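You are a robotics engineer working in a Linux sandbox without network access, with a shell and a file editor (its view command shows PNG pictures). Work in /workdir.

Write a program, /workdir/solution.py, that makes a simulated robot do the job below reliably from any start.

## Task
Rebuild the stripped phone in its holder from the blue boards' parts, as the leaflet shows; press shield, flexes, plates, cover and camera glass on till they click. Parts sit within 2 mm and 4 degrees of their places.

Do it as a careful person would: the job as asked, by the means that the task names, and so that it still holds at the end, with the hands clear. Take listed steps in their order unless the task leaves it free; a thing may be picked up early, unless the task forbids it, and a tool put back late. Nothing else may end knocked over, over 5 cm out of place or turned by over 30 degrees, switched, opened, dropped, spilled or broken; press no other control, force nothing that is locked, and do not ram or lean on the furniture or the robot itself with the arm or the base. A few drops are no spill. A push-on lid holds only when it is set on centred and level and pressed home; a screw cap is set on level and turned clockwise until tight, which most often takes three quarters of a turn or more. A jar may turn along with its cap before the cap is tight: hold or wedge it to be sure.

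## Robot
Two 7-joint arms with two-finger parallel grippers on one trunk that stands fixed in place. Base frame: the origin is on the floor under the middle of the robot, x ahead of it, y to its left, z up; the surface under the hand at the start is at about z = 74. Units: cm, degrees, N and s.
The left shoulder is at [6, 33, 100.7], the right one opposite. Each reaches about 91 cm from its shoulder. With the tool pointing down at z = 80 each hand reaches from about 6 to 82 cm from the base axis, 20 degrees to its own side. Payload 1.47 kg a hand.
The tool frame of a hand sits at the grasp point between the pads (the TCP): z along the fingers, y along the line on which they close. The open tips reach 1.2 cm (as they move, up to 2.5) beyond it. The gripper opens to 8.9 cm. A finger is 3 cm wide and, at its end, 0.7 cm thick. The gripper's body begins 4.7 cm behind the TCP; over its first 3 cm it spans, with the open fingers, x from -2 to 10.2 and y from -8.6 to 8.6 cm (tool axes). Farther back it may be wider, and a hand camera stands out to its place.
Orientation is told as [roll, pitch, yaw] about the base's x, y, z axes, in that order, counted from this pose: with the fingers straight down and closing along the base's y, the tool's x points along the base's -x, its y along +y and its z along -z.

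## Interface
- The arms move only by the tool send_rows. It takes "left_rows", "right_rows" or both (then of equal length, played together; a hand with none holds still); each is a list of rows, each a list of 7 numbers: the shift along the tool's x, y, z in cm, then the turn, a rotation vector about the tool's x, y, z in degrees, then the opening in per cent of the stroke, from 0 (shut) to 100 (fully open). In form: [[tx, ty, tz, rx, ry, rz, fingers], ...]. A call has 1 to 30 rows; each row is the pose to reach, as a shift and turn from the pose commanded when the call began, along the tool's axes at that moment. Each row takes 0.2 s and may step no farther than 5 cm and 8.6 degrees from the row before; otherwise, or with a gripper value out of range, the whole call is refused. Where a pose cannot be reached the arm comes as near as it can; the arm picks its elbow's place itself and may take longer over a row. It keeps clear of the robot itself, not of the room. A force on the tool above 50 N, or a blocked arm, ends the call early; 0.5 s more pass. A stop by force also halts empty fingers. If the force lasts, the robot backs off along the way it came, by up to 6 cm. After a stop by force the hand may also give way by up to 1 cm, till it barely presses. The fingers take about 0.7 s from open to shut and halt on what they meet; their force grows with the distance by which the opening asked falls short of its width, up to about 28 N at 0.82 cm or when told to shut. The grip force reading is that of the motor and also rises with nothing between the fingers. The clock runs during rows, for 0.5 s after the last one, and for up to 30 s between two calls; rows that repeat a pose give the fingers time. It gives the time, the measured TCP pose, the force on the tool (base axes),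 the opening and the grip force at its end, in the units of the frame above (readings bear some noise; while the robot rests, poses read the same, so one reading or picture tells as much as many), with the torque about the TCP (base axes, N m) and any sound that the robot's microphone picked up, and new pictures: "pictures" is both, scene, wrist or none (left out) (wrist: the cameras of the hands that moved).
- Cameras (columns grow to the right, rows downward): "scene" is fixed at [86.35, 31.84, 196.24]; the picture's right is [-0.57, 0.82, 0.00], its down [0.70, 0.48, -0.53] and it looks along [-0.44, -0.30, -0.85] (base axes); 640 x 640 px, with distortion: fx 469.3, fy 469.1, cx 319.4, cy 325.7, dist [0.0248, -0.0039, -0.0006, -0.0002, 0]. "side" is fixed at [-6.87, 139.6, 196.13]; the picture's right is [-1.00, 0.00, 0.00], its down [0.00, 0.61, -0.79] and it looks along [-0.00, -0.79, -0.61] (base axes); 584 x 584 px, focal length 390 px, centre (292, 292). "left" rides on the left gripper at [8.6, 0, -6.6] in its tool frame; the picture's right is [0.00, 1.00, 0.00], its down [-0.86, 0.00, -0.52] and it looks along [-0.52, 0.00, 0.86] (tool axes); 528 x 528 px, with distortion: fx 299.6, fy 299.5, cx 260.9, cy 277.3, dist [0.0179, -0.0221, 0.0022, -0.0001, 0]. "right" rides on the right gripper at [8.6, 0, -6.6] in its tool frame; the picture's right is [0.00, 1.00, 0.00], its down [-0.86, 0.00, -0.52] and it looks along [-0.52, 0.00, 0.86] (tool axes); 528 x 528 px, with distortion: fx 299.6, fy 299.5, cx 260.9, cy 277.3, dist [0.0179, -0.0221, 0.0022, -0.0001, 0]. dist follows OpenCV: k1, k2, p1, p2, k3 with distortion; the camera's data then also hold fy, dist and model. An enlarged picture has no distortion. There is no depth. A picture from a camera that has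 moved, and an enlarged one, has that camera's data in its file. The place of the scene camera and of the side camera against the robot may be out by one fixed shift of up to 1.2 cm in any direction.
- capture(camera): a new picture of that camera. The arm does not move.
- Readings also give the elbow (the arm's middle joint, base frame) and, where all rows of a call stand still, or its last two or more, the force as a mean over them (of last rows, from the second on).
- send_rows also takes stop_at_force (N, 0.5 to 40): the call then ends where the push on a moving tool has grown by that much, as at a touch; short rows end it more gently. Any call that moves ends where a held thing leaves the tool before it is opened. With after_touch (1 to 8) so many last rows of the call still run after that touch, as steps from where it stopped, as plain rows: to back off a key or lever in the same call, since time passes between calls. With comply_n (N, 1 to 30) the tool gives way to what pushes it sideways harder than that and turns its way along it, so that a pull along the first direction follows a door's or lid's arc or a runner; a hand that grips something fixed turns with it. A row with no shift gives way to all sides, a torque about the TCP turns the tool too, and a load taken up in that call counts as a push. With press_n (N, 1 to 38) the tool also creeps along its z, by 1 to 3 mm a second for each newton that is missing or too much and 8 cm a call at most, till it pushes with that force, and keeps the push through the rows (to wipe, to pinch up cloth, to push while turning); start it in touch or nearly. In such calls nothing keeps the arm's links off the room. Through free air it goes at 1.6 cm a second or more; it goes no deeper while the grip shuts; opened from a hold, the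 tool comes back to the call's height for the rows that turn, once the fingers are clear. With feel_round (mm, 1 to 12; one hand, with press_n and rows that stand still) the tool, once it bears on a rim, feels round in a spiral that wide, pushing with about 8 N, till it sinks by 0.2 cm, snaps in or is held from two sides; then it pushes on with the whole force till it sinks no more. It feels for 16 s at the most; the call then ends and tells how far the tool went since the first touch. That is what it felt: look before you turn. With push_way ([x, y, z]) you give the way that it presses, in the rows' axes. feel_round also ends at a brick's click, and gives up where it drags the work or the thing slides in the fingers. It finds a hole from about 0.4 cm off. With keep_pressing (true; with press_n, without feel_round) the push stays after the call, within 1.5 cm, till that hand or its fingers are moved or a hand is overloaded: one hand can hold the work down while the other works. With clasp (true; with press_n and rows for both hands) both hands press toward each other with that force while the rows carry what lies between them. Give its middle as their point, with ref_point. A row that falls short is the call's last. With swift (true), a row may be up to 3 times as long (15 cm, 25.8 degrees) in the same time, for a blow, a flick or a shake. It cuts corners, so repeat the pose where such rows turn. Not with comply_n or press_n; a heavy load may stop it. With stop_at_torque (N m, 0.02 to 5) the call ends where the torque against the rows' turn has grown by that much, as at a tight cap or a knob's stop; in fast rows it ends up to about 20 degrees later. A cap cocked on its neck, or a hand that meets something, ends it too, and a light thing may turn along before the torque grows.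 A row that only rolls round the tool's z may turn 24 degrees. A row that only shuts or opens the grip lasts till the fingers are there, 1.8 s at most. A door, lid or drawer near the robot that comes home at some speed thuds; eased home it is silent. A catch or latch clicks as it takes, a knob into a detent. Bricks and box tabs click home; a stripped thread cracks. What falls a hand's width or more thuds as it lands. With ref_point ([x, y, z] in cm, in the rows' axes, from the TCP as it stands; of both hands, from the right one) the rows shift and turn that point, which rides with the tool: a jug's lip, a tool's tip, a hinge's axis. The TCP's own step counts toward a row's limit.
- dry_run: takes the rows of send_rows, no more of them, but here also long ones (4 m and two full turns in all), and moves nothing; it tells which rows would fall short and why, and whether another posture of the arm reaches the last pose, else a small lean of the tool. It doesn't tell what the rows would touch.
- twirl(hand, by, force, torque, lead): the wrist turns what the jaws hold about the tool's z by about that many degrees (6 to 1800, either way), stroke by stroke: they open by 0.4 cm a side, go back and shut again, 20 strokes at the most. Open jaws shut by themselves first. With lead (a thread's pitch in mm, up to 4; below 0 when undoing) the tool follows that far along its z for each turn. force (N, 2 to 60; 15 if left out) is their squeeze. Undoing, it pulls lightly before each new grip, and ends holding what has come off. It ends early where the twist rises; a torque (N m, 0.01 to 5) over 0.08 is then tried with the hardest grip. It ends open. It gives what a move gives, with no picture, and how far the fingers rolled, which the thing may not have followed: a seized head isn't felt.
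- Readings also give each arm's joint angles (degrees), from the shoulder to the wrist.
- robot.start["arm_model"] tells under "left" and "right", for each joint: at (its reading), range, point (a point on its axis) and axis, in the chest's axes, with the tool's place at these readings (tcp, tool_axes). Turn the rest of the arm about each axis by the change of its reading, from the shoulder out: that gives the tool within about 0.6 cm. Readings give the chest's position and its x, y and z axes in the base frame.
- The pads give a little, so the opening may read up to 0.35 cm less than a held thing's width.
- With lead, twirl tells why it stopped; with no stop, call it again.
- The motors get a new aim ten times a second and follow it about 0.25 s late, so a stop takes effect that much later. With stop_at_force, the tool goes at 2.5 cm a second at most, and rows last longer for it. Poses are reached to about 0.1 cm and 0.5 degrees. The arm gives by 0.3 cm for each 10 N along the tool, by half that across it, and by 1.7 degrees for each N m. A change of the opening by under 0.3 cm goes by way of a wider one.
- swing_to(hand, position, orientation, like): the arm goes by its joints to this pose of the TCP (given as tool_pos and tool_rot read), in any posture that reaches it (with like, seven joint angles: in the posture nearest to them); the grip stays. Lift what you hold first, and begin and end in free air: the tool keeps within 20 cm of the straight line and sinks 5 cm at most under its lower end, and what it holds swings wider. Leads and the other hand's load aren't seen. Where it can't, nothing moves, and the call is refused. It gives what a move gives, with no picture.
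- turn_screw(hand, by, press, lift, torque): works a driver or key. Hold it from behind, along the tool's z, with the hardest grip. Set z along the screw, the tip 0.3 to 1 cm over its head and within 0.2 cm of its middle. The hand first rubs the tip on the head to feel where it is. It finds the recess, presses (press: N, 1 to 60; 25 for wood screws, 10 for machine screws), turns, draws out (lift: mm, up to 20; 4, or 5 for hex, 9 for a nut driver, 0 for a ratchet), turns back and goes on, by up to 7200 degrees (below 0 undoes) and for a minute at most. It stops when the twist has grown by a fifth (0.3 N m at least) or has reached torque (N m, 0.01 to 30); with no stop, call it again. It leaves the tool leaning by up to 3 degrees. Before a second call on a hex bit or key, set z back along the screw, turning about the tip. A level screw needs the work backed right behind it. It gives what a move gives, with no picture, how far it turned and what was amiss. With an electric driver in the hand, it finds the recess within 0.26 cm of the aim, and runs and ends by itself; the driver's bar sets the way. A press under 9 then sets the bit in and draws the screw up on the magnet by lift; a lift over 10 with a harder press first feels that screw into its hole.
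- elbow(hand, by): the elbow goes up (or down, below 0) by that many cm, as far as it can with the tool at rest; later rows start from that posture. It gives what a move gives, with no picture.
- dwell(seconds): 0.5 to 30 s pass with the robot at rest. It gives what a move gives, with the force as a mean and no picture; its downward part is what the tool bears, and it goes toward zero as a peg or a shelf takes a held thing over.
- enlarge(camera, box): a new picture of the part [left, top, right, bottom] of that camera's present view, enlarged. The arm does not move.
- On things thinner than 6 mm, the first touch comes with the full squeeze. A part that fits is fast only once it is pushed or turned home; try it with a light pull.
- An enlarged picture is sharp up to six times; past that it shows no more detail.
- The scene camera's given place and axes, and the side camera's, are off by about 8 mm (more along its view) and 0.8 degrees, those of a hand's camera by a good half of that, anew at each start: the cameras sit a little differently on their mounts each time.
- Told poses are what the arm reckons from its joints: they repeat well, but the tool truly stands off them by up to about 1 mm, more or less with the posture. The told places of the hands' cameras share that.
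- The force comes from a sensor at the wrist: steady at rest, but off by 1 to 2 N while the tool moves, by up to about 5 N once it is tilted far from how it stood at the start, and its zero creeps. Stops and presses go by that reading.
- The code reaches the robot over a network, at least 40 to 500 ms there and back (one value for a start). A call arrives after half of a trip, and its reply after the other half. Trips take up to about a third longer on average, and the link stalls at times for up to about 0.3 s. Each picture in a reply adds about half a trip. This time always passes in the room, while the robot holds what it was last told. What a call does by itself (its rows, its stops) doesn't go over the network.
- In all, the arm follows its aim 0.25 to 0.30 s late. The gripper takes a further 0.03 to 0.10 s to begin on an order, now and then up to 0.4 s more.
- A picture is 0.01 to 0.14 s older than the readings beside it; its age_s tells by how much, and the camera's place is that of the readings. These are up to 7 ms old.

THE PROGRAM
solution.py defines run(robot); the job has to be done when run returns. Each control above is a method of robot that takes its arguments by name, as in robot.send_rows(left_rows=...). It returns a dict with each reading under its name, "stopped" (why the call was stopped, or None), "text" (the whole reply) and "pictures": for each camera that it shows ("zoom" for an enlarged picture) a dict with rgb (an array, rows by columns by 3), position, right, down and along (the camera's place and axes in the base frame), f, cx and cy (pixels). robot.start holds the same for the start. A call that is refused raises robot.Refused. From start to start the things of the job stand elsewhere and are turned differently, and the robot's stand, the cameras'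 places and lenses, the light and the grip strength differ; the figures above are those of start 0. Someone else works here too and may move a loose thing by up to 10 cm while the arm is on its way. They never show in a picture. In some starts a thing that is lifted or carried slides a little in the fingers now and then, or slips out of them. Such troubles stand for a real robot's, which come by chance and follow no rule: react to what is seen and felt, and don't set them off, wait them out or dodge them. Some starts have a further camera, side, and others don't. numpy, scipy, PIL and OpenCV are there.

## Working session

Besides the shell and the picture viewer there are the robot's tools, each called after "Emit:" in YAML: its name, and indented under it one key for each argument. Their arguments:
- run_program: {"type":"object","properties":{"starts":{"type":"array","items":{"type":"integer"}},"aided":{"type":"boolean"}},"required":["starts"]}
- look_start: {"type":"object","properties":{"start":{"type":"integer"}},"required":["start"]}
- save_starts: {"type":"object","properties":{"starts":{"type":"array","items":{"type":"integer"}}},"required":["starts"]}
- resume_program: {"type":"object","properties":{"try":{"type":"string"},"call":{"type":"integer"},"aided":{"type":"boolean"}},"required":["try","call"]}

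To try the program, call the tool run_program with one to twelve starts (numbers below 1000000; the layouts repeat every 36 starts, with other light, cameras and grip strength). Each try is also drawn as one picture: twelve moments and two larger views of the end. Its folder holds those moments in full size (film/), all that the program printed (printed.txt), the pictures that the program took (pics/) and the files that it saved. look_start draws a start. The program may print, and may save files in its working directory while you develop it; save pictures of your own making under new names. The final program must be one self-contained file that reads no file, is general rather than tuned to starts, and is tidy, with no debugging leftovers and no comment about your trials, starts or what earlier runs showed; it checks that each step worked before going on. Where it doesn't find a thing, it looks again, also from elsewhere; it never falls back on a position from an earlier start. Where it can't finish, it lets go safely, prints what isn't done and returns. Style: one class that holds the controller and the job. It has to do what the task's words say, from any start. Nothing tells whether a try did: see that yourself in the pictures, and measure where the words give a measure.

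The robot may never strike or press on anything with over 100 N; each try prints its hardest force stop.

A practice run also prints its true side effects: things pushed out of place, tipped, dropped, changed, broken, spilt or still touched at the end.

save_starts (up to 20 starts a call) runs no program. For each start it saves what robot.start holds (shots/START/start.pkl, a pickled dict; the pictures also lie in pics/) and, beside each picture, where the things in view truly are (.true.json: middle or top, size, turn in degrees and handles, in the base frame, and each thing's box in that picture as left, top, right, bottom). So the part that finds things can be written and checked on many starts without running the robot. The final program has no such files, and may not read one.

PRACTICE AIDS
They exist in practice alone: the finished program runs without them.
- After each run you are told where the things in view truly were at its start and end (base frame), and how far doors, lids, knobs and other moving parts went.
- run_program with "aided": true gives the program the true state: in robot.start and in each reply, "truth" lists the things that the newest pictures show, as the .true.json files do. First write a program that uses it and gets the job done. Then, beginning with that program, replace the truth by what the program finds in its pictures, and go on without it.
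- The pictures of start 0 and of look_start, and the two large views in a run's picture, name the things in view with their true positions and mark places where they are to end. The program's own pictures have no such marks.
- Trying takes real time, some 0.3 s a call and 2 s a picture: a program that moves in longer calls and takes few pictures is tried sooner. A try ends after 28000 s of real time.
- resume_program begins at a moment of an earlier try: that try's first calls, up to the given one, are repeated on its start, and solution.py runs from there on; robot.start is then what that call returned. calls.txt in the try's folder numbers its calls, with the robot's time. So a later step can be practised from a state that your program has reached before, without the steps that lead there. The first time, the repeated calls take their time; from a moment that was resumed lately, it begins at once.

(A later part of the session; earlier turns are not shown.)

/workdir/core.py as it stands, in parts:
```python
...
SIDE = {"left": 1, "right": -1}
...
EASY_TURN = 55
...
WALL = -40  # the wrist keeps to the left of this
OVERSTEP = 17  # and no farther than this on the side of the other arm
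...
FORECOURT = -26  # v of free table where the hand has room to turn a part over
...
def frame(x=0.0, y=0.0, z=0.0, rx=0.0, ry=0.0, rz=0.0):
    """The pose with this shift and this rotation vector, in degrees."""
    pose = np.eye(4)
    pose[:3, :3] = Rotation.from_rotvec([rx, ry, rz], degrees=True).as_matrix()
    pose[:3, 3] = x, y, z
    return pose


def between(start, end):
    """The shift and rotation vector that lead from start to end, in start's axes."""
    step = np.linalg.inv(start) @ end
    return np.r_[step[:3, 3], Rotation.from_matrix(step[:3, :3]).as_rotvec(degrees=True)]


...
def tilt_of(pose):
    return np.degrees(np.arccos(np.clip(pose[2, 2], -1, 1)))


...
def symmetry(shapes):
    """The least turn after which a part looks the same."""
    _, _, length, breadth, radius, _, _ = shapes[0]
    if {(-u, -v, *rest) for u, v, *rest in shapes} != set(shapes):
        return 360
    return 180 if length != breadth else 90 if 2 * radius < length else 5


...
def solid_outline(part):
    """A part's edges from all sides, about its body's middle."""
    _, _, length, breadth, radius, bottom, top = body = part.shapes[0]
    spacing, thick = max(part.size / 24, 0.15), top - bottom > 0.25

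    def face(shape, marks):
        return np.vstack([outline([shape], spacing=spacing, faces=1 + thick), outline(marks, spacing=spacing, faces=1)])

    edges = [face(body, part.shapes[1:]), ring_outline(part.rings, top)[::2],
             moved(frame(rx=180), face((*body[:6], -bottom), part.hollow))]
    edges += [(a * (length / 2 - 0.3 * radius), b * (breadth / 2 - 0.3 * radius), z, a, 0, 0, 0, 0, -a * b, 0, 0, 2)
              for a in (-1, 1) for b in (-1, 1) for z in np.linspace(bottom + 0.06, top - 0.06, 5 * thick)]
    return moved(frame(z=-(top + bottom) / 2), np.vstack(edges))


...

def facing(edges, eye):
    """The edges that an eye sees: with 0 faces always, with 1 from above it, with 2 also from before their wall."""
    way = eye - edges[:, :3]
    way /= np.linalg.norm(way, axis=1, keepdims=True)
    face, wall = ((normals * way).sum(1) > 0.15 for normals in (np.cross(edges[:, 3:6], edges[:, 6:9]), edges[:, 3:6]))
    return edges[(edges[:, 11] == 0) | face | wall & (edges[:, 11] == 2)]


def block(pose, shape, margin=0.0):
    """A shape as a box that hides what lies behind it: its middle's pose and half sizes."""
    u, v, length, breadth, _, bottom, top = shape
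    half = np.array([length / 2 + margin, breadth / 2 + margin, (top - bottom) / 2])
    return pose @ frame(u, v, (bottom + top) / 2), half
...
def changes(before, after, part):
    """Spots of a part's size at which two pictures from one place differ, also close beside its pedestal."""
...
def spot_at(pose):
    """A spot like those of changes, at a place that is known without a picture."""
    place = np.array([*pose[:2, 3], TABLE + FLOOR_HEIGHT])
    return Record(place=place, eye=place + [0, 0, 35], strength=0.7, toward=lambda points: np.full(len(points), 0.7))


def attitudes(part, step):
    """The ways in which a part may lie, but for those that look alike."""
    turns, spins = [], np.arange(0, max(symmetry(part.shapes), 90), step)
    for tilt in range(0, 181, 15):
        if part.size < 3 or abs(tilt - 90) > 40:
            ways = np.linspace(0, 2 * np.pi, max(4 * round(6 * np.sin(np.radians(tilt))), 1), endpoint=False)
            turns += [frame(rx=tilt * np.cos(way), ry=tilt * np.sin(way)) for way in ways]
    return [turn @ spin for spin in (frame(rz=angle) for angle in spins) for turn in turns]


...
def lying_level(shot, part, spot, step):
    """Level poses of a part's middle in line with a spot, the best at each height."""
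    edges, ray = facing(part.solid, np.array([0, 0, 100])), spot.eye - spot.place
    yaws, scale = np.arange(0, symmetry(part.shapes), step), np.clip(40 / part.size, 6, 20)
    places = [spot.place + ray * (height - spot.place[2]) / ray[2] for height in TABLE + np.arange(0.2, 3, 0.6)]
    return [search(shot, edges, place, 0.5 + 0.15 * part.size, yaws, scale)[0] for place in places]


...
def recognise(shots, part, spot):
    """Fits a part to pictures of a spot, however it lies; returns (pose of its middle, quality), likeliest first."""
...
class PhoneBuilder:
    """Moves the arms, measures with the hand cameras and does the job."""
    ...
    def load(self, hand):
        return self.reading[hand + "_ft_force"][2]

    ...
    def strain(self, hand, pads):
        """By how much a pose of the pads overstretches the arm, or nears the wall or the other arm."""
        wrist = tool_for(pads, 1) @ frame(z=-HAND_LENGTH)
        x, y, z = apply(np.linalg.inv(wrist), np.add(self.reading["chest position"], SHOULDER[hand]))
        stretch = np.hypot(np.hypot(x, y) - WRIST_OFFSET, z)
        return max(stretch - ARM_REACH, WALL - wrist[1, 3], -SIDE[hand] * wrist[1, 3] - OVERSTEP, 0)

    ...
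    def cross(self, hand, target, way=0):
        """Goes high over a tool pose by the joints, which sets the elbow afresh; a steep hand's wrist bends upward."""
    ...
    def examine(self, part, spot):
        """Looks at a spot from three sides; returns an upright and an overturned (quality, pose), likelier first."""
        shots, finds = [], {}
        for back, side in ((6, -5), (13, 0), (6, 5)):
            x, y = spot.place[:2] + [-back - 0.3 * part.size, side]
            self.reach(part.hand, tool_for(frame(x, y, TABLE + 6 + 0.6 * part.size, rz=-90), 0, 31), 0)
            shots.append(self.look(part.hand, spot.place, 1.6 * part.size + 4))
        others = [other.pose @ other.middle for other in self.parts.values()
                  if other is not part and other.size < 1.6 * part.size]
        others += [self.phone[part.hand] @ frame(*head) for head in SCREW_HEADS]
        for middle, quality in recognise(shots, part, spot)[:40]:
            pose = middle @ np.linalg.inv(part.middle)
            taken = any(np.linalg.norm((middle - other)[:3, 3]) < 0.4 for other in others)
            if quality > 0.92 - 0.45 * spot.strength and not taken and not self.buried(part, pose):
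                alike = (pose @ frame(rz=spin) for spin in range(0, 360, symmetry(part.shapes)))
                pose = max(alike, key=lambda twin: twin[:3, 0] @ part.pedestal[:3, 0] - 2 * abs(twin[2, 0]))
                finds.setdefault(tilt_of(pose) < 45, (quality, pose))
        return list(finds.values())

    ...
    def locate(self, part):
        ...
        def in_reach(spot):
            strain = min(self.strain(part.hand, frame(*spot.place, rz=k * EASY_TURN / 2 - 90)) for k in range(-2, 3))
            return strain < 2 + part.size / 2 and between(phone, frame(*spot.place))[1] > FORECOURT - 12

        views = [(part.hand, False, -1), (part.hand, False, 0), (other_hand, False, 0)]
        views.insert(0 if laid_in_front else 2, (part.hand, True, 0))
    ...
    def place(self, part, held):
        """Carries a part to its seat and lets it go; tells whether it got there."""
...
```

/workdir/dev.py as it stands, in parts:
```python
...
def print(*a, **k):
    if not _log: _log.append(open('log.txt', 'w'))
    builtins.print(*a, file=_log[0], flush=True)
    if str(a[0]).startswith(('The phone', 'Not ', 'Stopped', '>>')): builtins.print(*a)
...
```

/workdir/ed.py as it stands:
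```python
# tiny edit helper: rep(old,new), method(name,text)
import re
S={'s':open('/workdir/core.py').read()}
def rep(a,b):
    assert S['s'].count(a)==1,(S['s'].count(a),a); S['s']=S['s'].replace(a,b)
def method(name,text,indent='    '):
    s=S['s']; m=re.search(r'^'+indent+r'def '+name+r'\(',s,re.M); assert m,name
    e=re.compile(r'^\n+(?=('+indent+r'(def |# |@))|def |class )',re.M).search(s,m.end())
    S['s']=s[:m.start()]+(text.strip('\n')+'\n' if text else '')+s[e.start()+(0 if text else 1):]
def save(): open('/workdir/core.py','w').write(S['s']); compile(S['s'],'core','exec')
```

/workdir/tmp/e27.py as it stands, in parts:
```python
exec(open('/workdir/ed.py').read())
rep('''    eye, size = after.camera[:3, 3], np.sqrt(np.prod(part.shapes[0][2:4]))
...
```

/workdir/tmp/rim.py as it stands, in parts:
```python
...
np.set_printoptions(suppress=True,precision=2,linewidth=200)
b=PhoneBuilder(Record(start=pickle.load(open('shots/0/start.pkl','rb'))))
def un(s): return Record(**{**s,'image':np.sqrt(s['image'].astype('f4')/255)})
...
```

View /workdir/tmp/a.png

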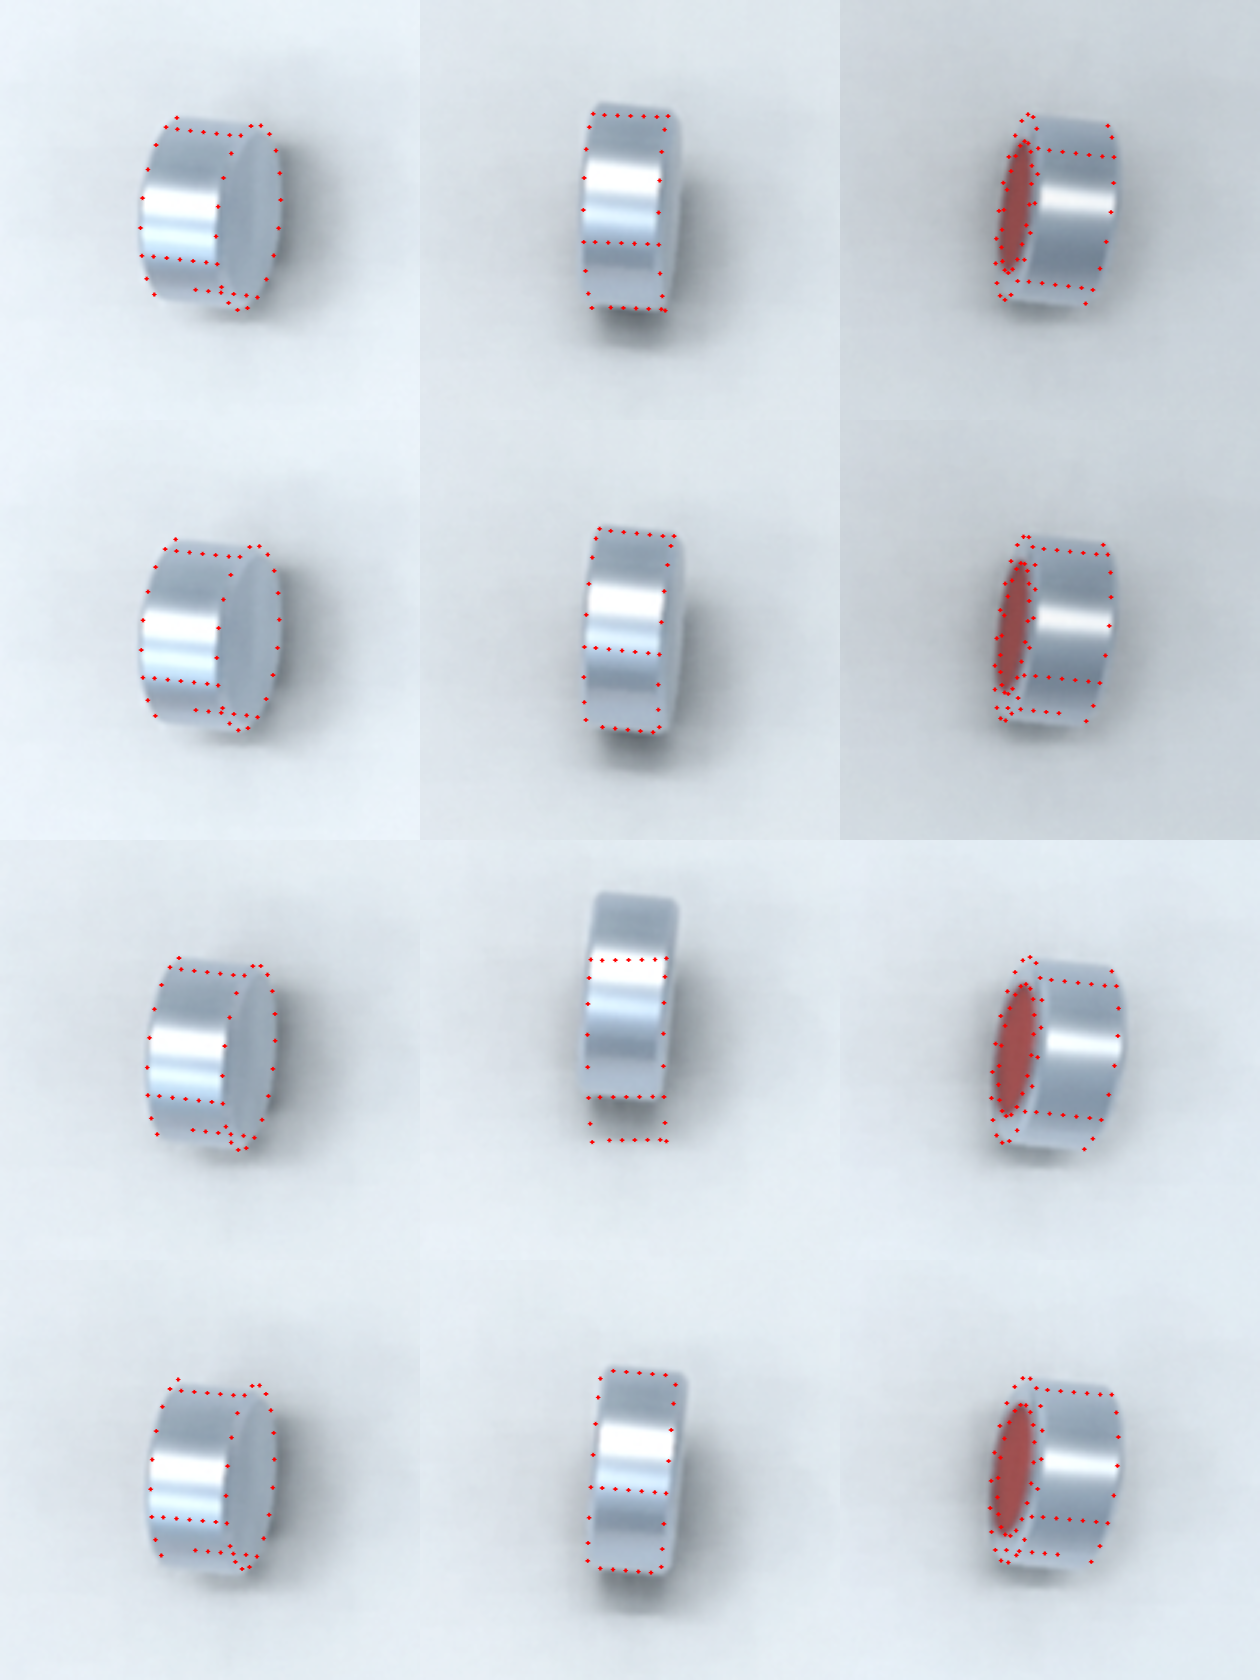

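```bash
cd /workdir; cp core.py core_v16.py; cat > tmp/e28.py <<'EOF'
exec(open('/workdir/ed.py').read())
rep('''    edges += [(a * (length / 2 - 0.3 * radius), b * (breadth / 2 - 0.3 * radius), z, a, 0, 0, 0, 0, -a * b, 0, 0, 2)
              for a in (-1, 1) for b in (-1, 1) for z in np.linspace(bottom + 0.06, top - 0.06, 5 * thick)]
''','''    heights = np.linspace(bottom + 0.06, top - 0.06, 5 * thick)
    if 2 * radius < length:
        u, v = length / 2 - 0.3 * radius, breadth / 2 - 0.3 * radius
        edges += [(a * u, b * v, z, a, 0, 0, 0, 0, -a * b, 0, 0, 2) for a in (-1, 1) for b in (-1, 1) for z in heights]
    else:
        edges += [(radius * ray.real, radius * ray.imag, z, ray.real, ray.imag, 0, 0, 0, 1, 0, 0, 3)
                  for ray in np.exp(1j * np.radians(np.arange(0, 360, 15))) for z in heights]
''')
method('facing','''
def facing(edges, eye):
    """The edges that an eye sees, by their faces.

    0: always. 1: from above. 2: also from before their wall. 3: only as the silhouette of a round wall.
    """
    way, faces = eye - edges[:, :3], edges[:, 11]
    way /= np.linalg.norm(way, axis=1, keepdims=True)
    above, before = ((normals * way).sum(1) for normals in (np.cross(edges[:, 3:6], edges[:, 6:9]), edges[:, 3:6]))
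    grazing = (abs(above) > 0.4) & (abs(before) < 0.13 * abs(above))
    return edges[np.where(faces == 3, grazing, (faces == 0) | (above > 0.15) | (before > 0.15) & (faces == 2))]
''',indent='')
rep("np.arange(0, max(symmetry(part.shapes), 90), step)","np.arange(0, symmetry(part.shapes), step)")
rep('''        shots, finds = [], {}
        for back, side in ((6, -5), (13, 0), (6, 5)):
            x, y = spot.place[:2] + [-back - 0.3 * part.size, side]
''','''        shots, finds = [], {}
        right, left = (5 - OVERSTEP, None) if part.hand == "left" else (WALL + 5, OVERSTEP - 5)
        for back, side in ((6, -5), (13, 0), (6, 5)):
            x, y = spot.place[0] - back - 0.3 * part.size, np.clip(spot.place[1], right, left) + side
''')
rep('''            strain = min(self.strain(part.hand, frame(*spot.place, rz=k * EASY_TURN / 2 - 90)) for k in range(-2, 3))
            return strain < 2 + part.size / 2 and between(phone, frame(*spot.place))[1] > FORECOURT - 12
''','''            strain = min(self.strain(part.hand, frame(*spot.place, rz=k * EASY_TURN / 2 - 90)) for k in range(-2, 3))
            overstep = -SIDE[part.hand] * spot.place[1] - OVERSTEP
            return max(strain, overstep) < 2 + part.size / 2 and between(phone, frame(*spot.place))[1] > FORECOURT - 12
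''')
save()
EOF
python3 tmp/e28.py; awk 'length>120' core.py; sed -n '/^def facing/,/^def block/p' core.py; cat > tmp/rim2.py <<'EOF'
import sys,importlib,time; sys.path.insert(0,'/workdir/tmp')
from rim import *
import core_v16 as old
ob=old.PhoneBuilder(Record(start=pickle.load(open('shots/0/start.pkl','rb'))))
for f in sorted(sum((glob.glob(g) for g in sys.argv[1:]),[])):
    d=pickle.load(open(f,'rb')); part=b.parts[d['name']]; shots=[un(s) for s in d['views']]
    part.pedestal=frame(0,0,0)
    sp=[s for s in changes(un(d['before']),un(d['after']),part) if np.linalg.norm(s.place-d['place'])<.3]
    spot=sp[0] if sp else spot_at(frame(*d['place']))
    t=time.time(); r=recognise(shots,part,spot); p,q=d['best']
    print(f[5:],round(float(spot.strength),2),'old',p[:3,3],round(tilt_of(p)),round(q,2),'| new',*[f'{p[:3,3]} {tilt_of(p):.0f} {q:.2f};' for p,q in r[:2]],round(time.time()-t,1))
EOF
python3 tmp/rim2.py 'runs/050*/r0*.pkl'; grep -h TRUTH runs/050_start171/log.txt | uniq
```

```text
def facing(edges, eye):
    """The edges that an eye sees, by their faces.

    0: always. 1: from above. 2: also from before their wall. 3: only as the silhouette of a round wall.
    """
    way, faces = eye - edges[:, :3], edges[:, 11]
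    way /= np.linalg.norm(way, axis=1, keepdims=True)
    above, before = ((normals * way).sum(1) for normals in (np.cross(edges[:, 3:6], edges[:, 6:9]), edges[:, 3:6]))
    grazing = (abs(above) > 0.4) & (abs(before) < 0.13 * abs(above))
    return edges[np.where(faces == 3, grazing, (faces == 0) | (above > 0.15) | (before > 0.15) & (faces == 2))]


def block(pose, shape, margin=0.0):
050_start170/r065_coin_motor.pkl 0.78 old [40.63  3.03 73.97] 166 0.44 | new [40.62  3.03 74.97] 168 0.44; [40.64  3.12 74.61] 158 0.45; 3.0
050_start170/r066_coin_motor.pkl 0.7 old [43.12  3.55 74.05] 165 0.0 | new [43.55  2.55 74.05] 165 0.00; [43.55  2.55 74.05] 165 0.00; 2.8
050_start170/r067_coin_motor.pkl 0.36 old [53.75 20.48 74.46] 180 0.46 | new [53.78 20.52 74.39] 169 0.41; [53.78 20.52 74.39] 169 0.41; 2.9
050_start170/r068_coin_motor.pkl 0.34 old [52.61 21.52 75.72] 113 0.32 | new [52.76 20.96 75.72] 111 0.41; [52.76 20.96 75.72] 111 0.41; 3.1
050_start170/r070_coin_motor.pkl 0.33 old [ 77.52 -16.59  75.94] 67 0.51 | new [ 77.52 -16.53  75.93] 68 0.52; [ 77.52 -16.53  75.93] 68 0.52; 2.9
050_start170/r082_coin_motor.pkl 0.38 old [50.45 23.82 76.89] 155 0.03 | new [50.52 24.38 76.71] 153 0.04; [50.52 24.38 76.71] 153 0.04; 3.1
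050_start170/r083_coin_motor.pkl 0.36 old [53.31 20.52 73.57] 66 0.42 | new [53.06 20.58 74.73] 68 0.51; [53.06 20.58 74.74] 68 0.51; 3.0
050_start170/r084_coin_motor.pkl 0.34 old [48.66 17.24 75.25] 165 0.0 | new [49.49 18.58 74.05] 165 0.00; [49.49 18.58 74.05] 165 0.00; 2.8
050_start170/r085_coin_motor.pkl 0.33 old [53.79 20.54 74.4 ] 167 0.42 | new [53.8  20.54 74.3 ] 170 0.42; [53.8  20.54 74.3 ] 170 0.42; 2.9
050_start170/r087_coin_motor.pkl 0.8 old [40.72  3.35 74.39] 180 0.51 | new [40.58  3.13 74.42] 90 0.44; [40.58  3.13 74.42] 90 0.44; 3.0
050_start170/r088_coin_motor.pkl 0.33 old [67.62 -1.91 76.23] 173 0.39 | new [67.52 -1.86 76.32] 158 0.40; [67.52 -1.86 76.32] 158 0.40; 2.9
050_start170/r089_coin_motor.pkl 0.29 old [66.59 -7.65 75.64] 90 0.39 | new [66.55 -7.75 75.73] 114 0.45; [66.55 -7.75 75.73] 114 0.44; 2.8
050_start171/r065_coin_motor.pkl 0.7 old [43.86 -6.95 74.25] 165 0.0 | new [43.58 -7.24 74.45] 165 0.00; [43.58 -7.24 74.45] 165 0.00; 2.8
050_start171/r066_coin_motor.pkl 0.67 old [39.76 -5.83 74.06] 162 0.79 | new [39.74 -5.85 74.21] 167 0.81; [39.74 -5.85 74.21] 167 0.81; 2.9
050_start171/r073_coin_motor.pkl 0.7 old [39.69 -5.89 74.33] 180 0.74 | new [39.71 -5.83 74.2 ] 163 0.80; [39.71 -5.83 74.2 ] 163 0.80; 2.9
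050_start171/r077_coin_motor.pkl 0.8 old [44.22 -6.88 74.29] 0 0.73 | new [44.22 -6.88 74.29] 0 0.78; [44.22 -6.88 74.29] 0 0.78; 2.9
050_start173/r065_coin_motor.pkl 0.7 old [48.56 -2.21 74.05] 165 0.0 | new [48.28 -2.49 74.05] 165 0.00; [48.28 -2.49 74.05] 165 0.00; 2.9
050_start173/r066_coin_motor.pkl 0.76 old [40.19 -5.64 74.21] 8 0.76 | new [40.18 -5.64 74.23] 9 0.84; [40.18 -5.64 74.23] 9 0.84; 3.0
050_start174/r065_coin_motor.pkl 0.79 old [47.94  2.69 74.21] 0 0.74 | new [47.9   2.7  74.21] 9 0.85; [47.9   2.7  74.21] 9 0.85; 3.0
TRUTH [39.8, -5.9, 74.2] -112.0 180
TRUTH [44.3, -6.9, 74.2] -57.0 0
```

```bash
cd /workdir && ls -la && cmp solution.py core_v14.py && echo "solution = v14"; wc -l core.py core_v14.py; cat mk.py; ls runs tmp
```

```text
total 672
drwxr-xr-x   7 agent agent  4096 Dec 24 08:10 .
drwxr-xr-x  22 root  root   4096 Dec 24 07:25 ..
-rw-r--r--   1 agent agent  1731 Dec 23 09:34 an1.py
-rw-r--r--   1 agent agent  1474 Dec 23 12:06 arm.py
-rw-r--r--   1 agent agent  2789 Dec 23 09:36 base_explore.py
-rw-r--r--   1 agent agent  4441 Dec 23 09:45 cal0.py
-rw-r--r--   1 agent agent  4273 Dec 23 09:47 cal1.py
-rw-r--r--   1 agent agent  2680 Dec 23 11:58 cal2.py
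-rw-r--r--   1 agent agent 75526 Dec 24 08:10 core.py
-rw-r--r--   1 agent agent 30971 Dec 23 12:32 core_v1.py
-rw-r--r--   1 agent agent 73600 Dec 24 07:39 core_v14.py
-rw-r--r--   1 agent agent 74473 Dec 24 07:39 core_v15.py
-rw-r--r--   1 agent agent 74890 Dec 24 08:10 core_v16.py
-rw-r--r--   1 agent agent 32730 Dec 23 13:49 core_v2.py
-rw-r--r--   1 agent agent 43046 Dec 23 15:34 core_v3.py
-rw-r--r--   1 agent agent 43806 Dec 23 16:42 core_v4.py
-rw-r--r--   1 agent agent  7897 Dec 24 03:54 dev.py
-rw-r--r--   1 agent agent   688 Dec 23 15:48 drops.py
-rw-r--r--   1 agent agent   584 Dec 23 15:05 ed.py
-rw-r--r--   1 agent agent  1332 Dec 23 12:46 ev.py
-rw-r--r--   1 agent agent  3898 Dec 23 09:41 ex_top.py
-rw-r--r--   1 agent agent  1754 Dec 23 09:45 fit0.py
-rw-r--r--   1 agent agent    58 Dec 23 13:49 m0.py
-rw-r--r--   1 agent agent   735 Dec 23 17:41 m1.py
-rw-r--r--   1 agent agent  2713 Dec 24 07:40 m11.py
-rw-r--r--   1 agent agent  1384 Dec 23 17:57 m2.py
-rw-r--r--   1 agent agent  1981 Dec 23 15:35 m_drop.py
-rw-r--r--   1 agent agent  1862 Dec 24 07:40 mdrop.py
-rw-r--r--   1 agent agent   430 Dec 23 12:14 mk.py
-rw-r--r--   1 agent agent   585 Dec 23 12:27 mont.py
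-rw-r--r--   1 agent agent  1506 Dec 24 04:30 off.py
drwxr-xr-x   2 agent agent  4096 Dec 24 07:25 pics
drwxr-xr-x 235 agent agent 12288 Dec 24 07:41 runs
drwxr-xr-x  38 agent agent  4096 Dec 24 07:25 shots
-rw-r--r--   1 agent agent  1037 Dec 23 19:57 sm.py
-rw-r--r--   1 agent agent 73600 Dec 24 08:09 solution.py
drwxr-xr-x   3 agent agent  4096 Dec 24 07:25 start0
drwxr-xr-x   3 agent agent  4096 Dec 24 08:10 tmp
-rw-r--r--   1 agent agent  1706 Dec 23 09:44 vis0.py
solution = v14
  1406 core.py
  1376 core_v14.py
  2782 total
# python3 mk.py            -> final program
# python3 mk.py main.py [state.pkl] -> debug build with that run()
import sys,base64,zlib
s=open('core.py').read()
if len(sys.argv)>1:
    st=base64.b64encode(zlib.compress(open(sys.argv[2],'rb').read())).decode() if len(sys.argv)>2 else ''
    s+=f'\nSTATE={st!r}\n'+open('dev.py').read()+'\n'+open(sys.argv[1]).read()
open('solution.py','w').write(s); compile(s,'solution.py','exec')
runs:
003_start0
004_start0
005_start0
006_start0
007_start0
008_start0
009_start0
010_start0
011_start32
012_start0
013_start0
014_start0
015_start0
016_start0
017_start0
018_start0
019_start15
019_start3
019_start33
020_start3
021_start1
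021_start10
021_start11
021_start12
021_start13
021_start2
021_start4
021_start5
021_start6
021_start7
021_start8
021_start9
022_start14
022_start16
022_start17
022_start18
022_start19
022_start20
023_start21
023_start22
023_start23
023_start24
023_start25
023_start26
023_start27
023_start28
023_start29
023_start30
023_start31
023_start34
024_start37
024_start42
024_start59
024_start60
024_start61
024_start63
025_start61
026_start2
026_start27
026_start37
026_start5
026_start59
026_start60
027_start1
027_start11
027_start14
027_start16
027_start3
027_start8
028_start64
028_start65
028_start66
028_start67
028_start68
028_start69
028_start70
028_start71
028_start72
028_start73
028_start74
028_start75
029_start11
029_start14
029_start2
029_start21
029_start25
029_start3
029_start30
029_start8
030_start100
030_start102
030_start110
030_start76
030_start77
030_start79
030_start81
030_start84
030_start85
030_start87
030_start89
030_start92
031_start110
031_start12
031_start23
031_start28
031_start34
031_start5
031_start70
031_start76
031_start77
031_start89
032_start110
032_start12
032_start23
032_start28
032_start34
032_start72
032_start77
032_start89
033_start111
033_start112
033_start113
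033_start114
033_start115
033_start116
033_start117
033_start118
033_start119
033_start120
033_start121
033_start122
034_start112
035_start112
036_start112
037_start123
037_start124
037_start125
037_start126
037_start127
037_start128
037_start129
037_start130
037_start131
037_start132
037_start133
037_start134
038_start1
038_start2
038_start3
038_start5
038_start6
038_start7
038_start8
038_start9
039_start1
040_start1
040_start2
041_start1
041_start2
041_start3
041_start4
041_start5
041_start6
041_start7
041_start8
042_start135
042_start136
042_start137
042_start138
042_start139
042_start140
042_start141
042_start142
042_start143
042_start144
042_start145
042_start146
043_start147
043_start148
043_start149
043_start150
043_start151
043_start152
043_start153
043_start154
043_start155
043_start156
043_start177
043_start180
044_start0
044_start1
044_start12
044_start13
044_start15
044_start16
044_start2
044_start20
044_start4
044_start5
044_start6
044_start9
045_start157
045_start158
045_start159
045_start160
045_start161
045_start162
045_start163
045_start164
045_start165
045_start166
045_start167
045_start168
046_start158
047_start158
047_start169
047_start170
047_start171
047_start172
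047_start173
047_start174
047_start175
047_start176
047_start178
047_start179
047_start181
048_start170
049_start170
049_start173
050_start170
050_start171
050_start173
050_start174

tmp:
a.png
b.png
c1.py
d1.py
d2.py
d3.py
e1.py
e10.py
e11.py
e2.py
e27.py
e28.py
e3.py
e4.py
e5.py
e6.py
e7.py
e8.py
e9.py
edit1.py
edit2.py
edit3.py
edit4.py
fix_left.npy
fix_right.npy
ik1.py
ik2.py
l.txt
land.py
lay.png
m.py
o
p1.py
pA.png
pB.png
phone.npy
r.txt
rel.py
rim.py
rim2.py
scenes0.png
scenes1.png
scenes2.png
scenes3.png
t1.py
```

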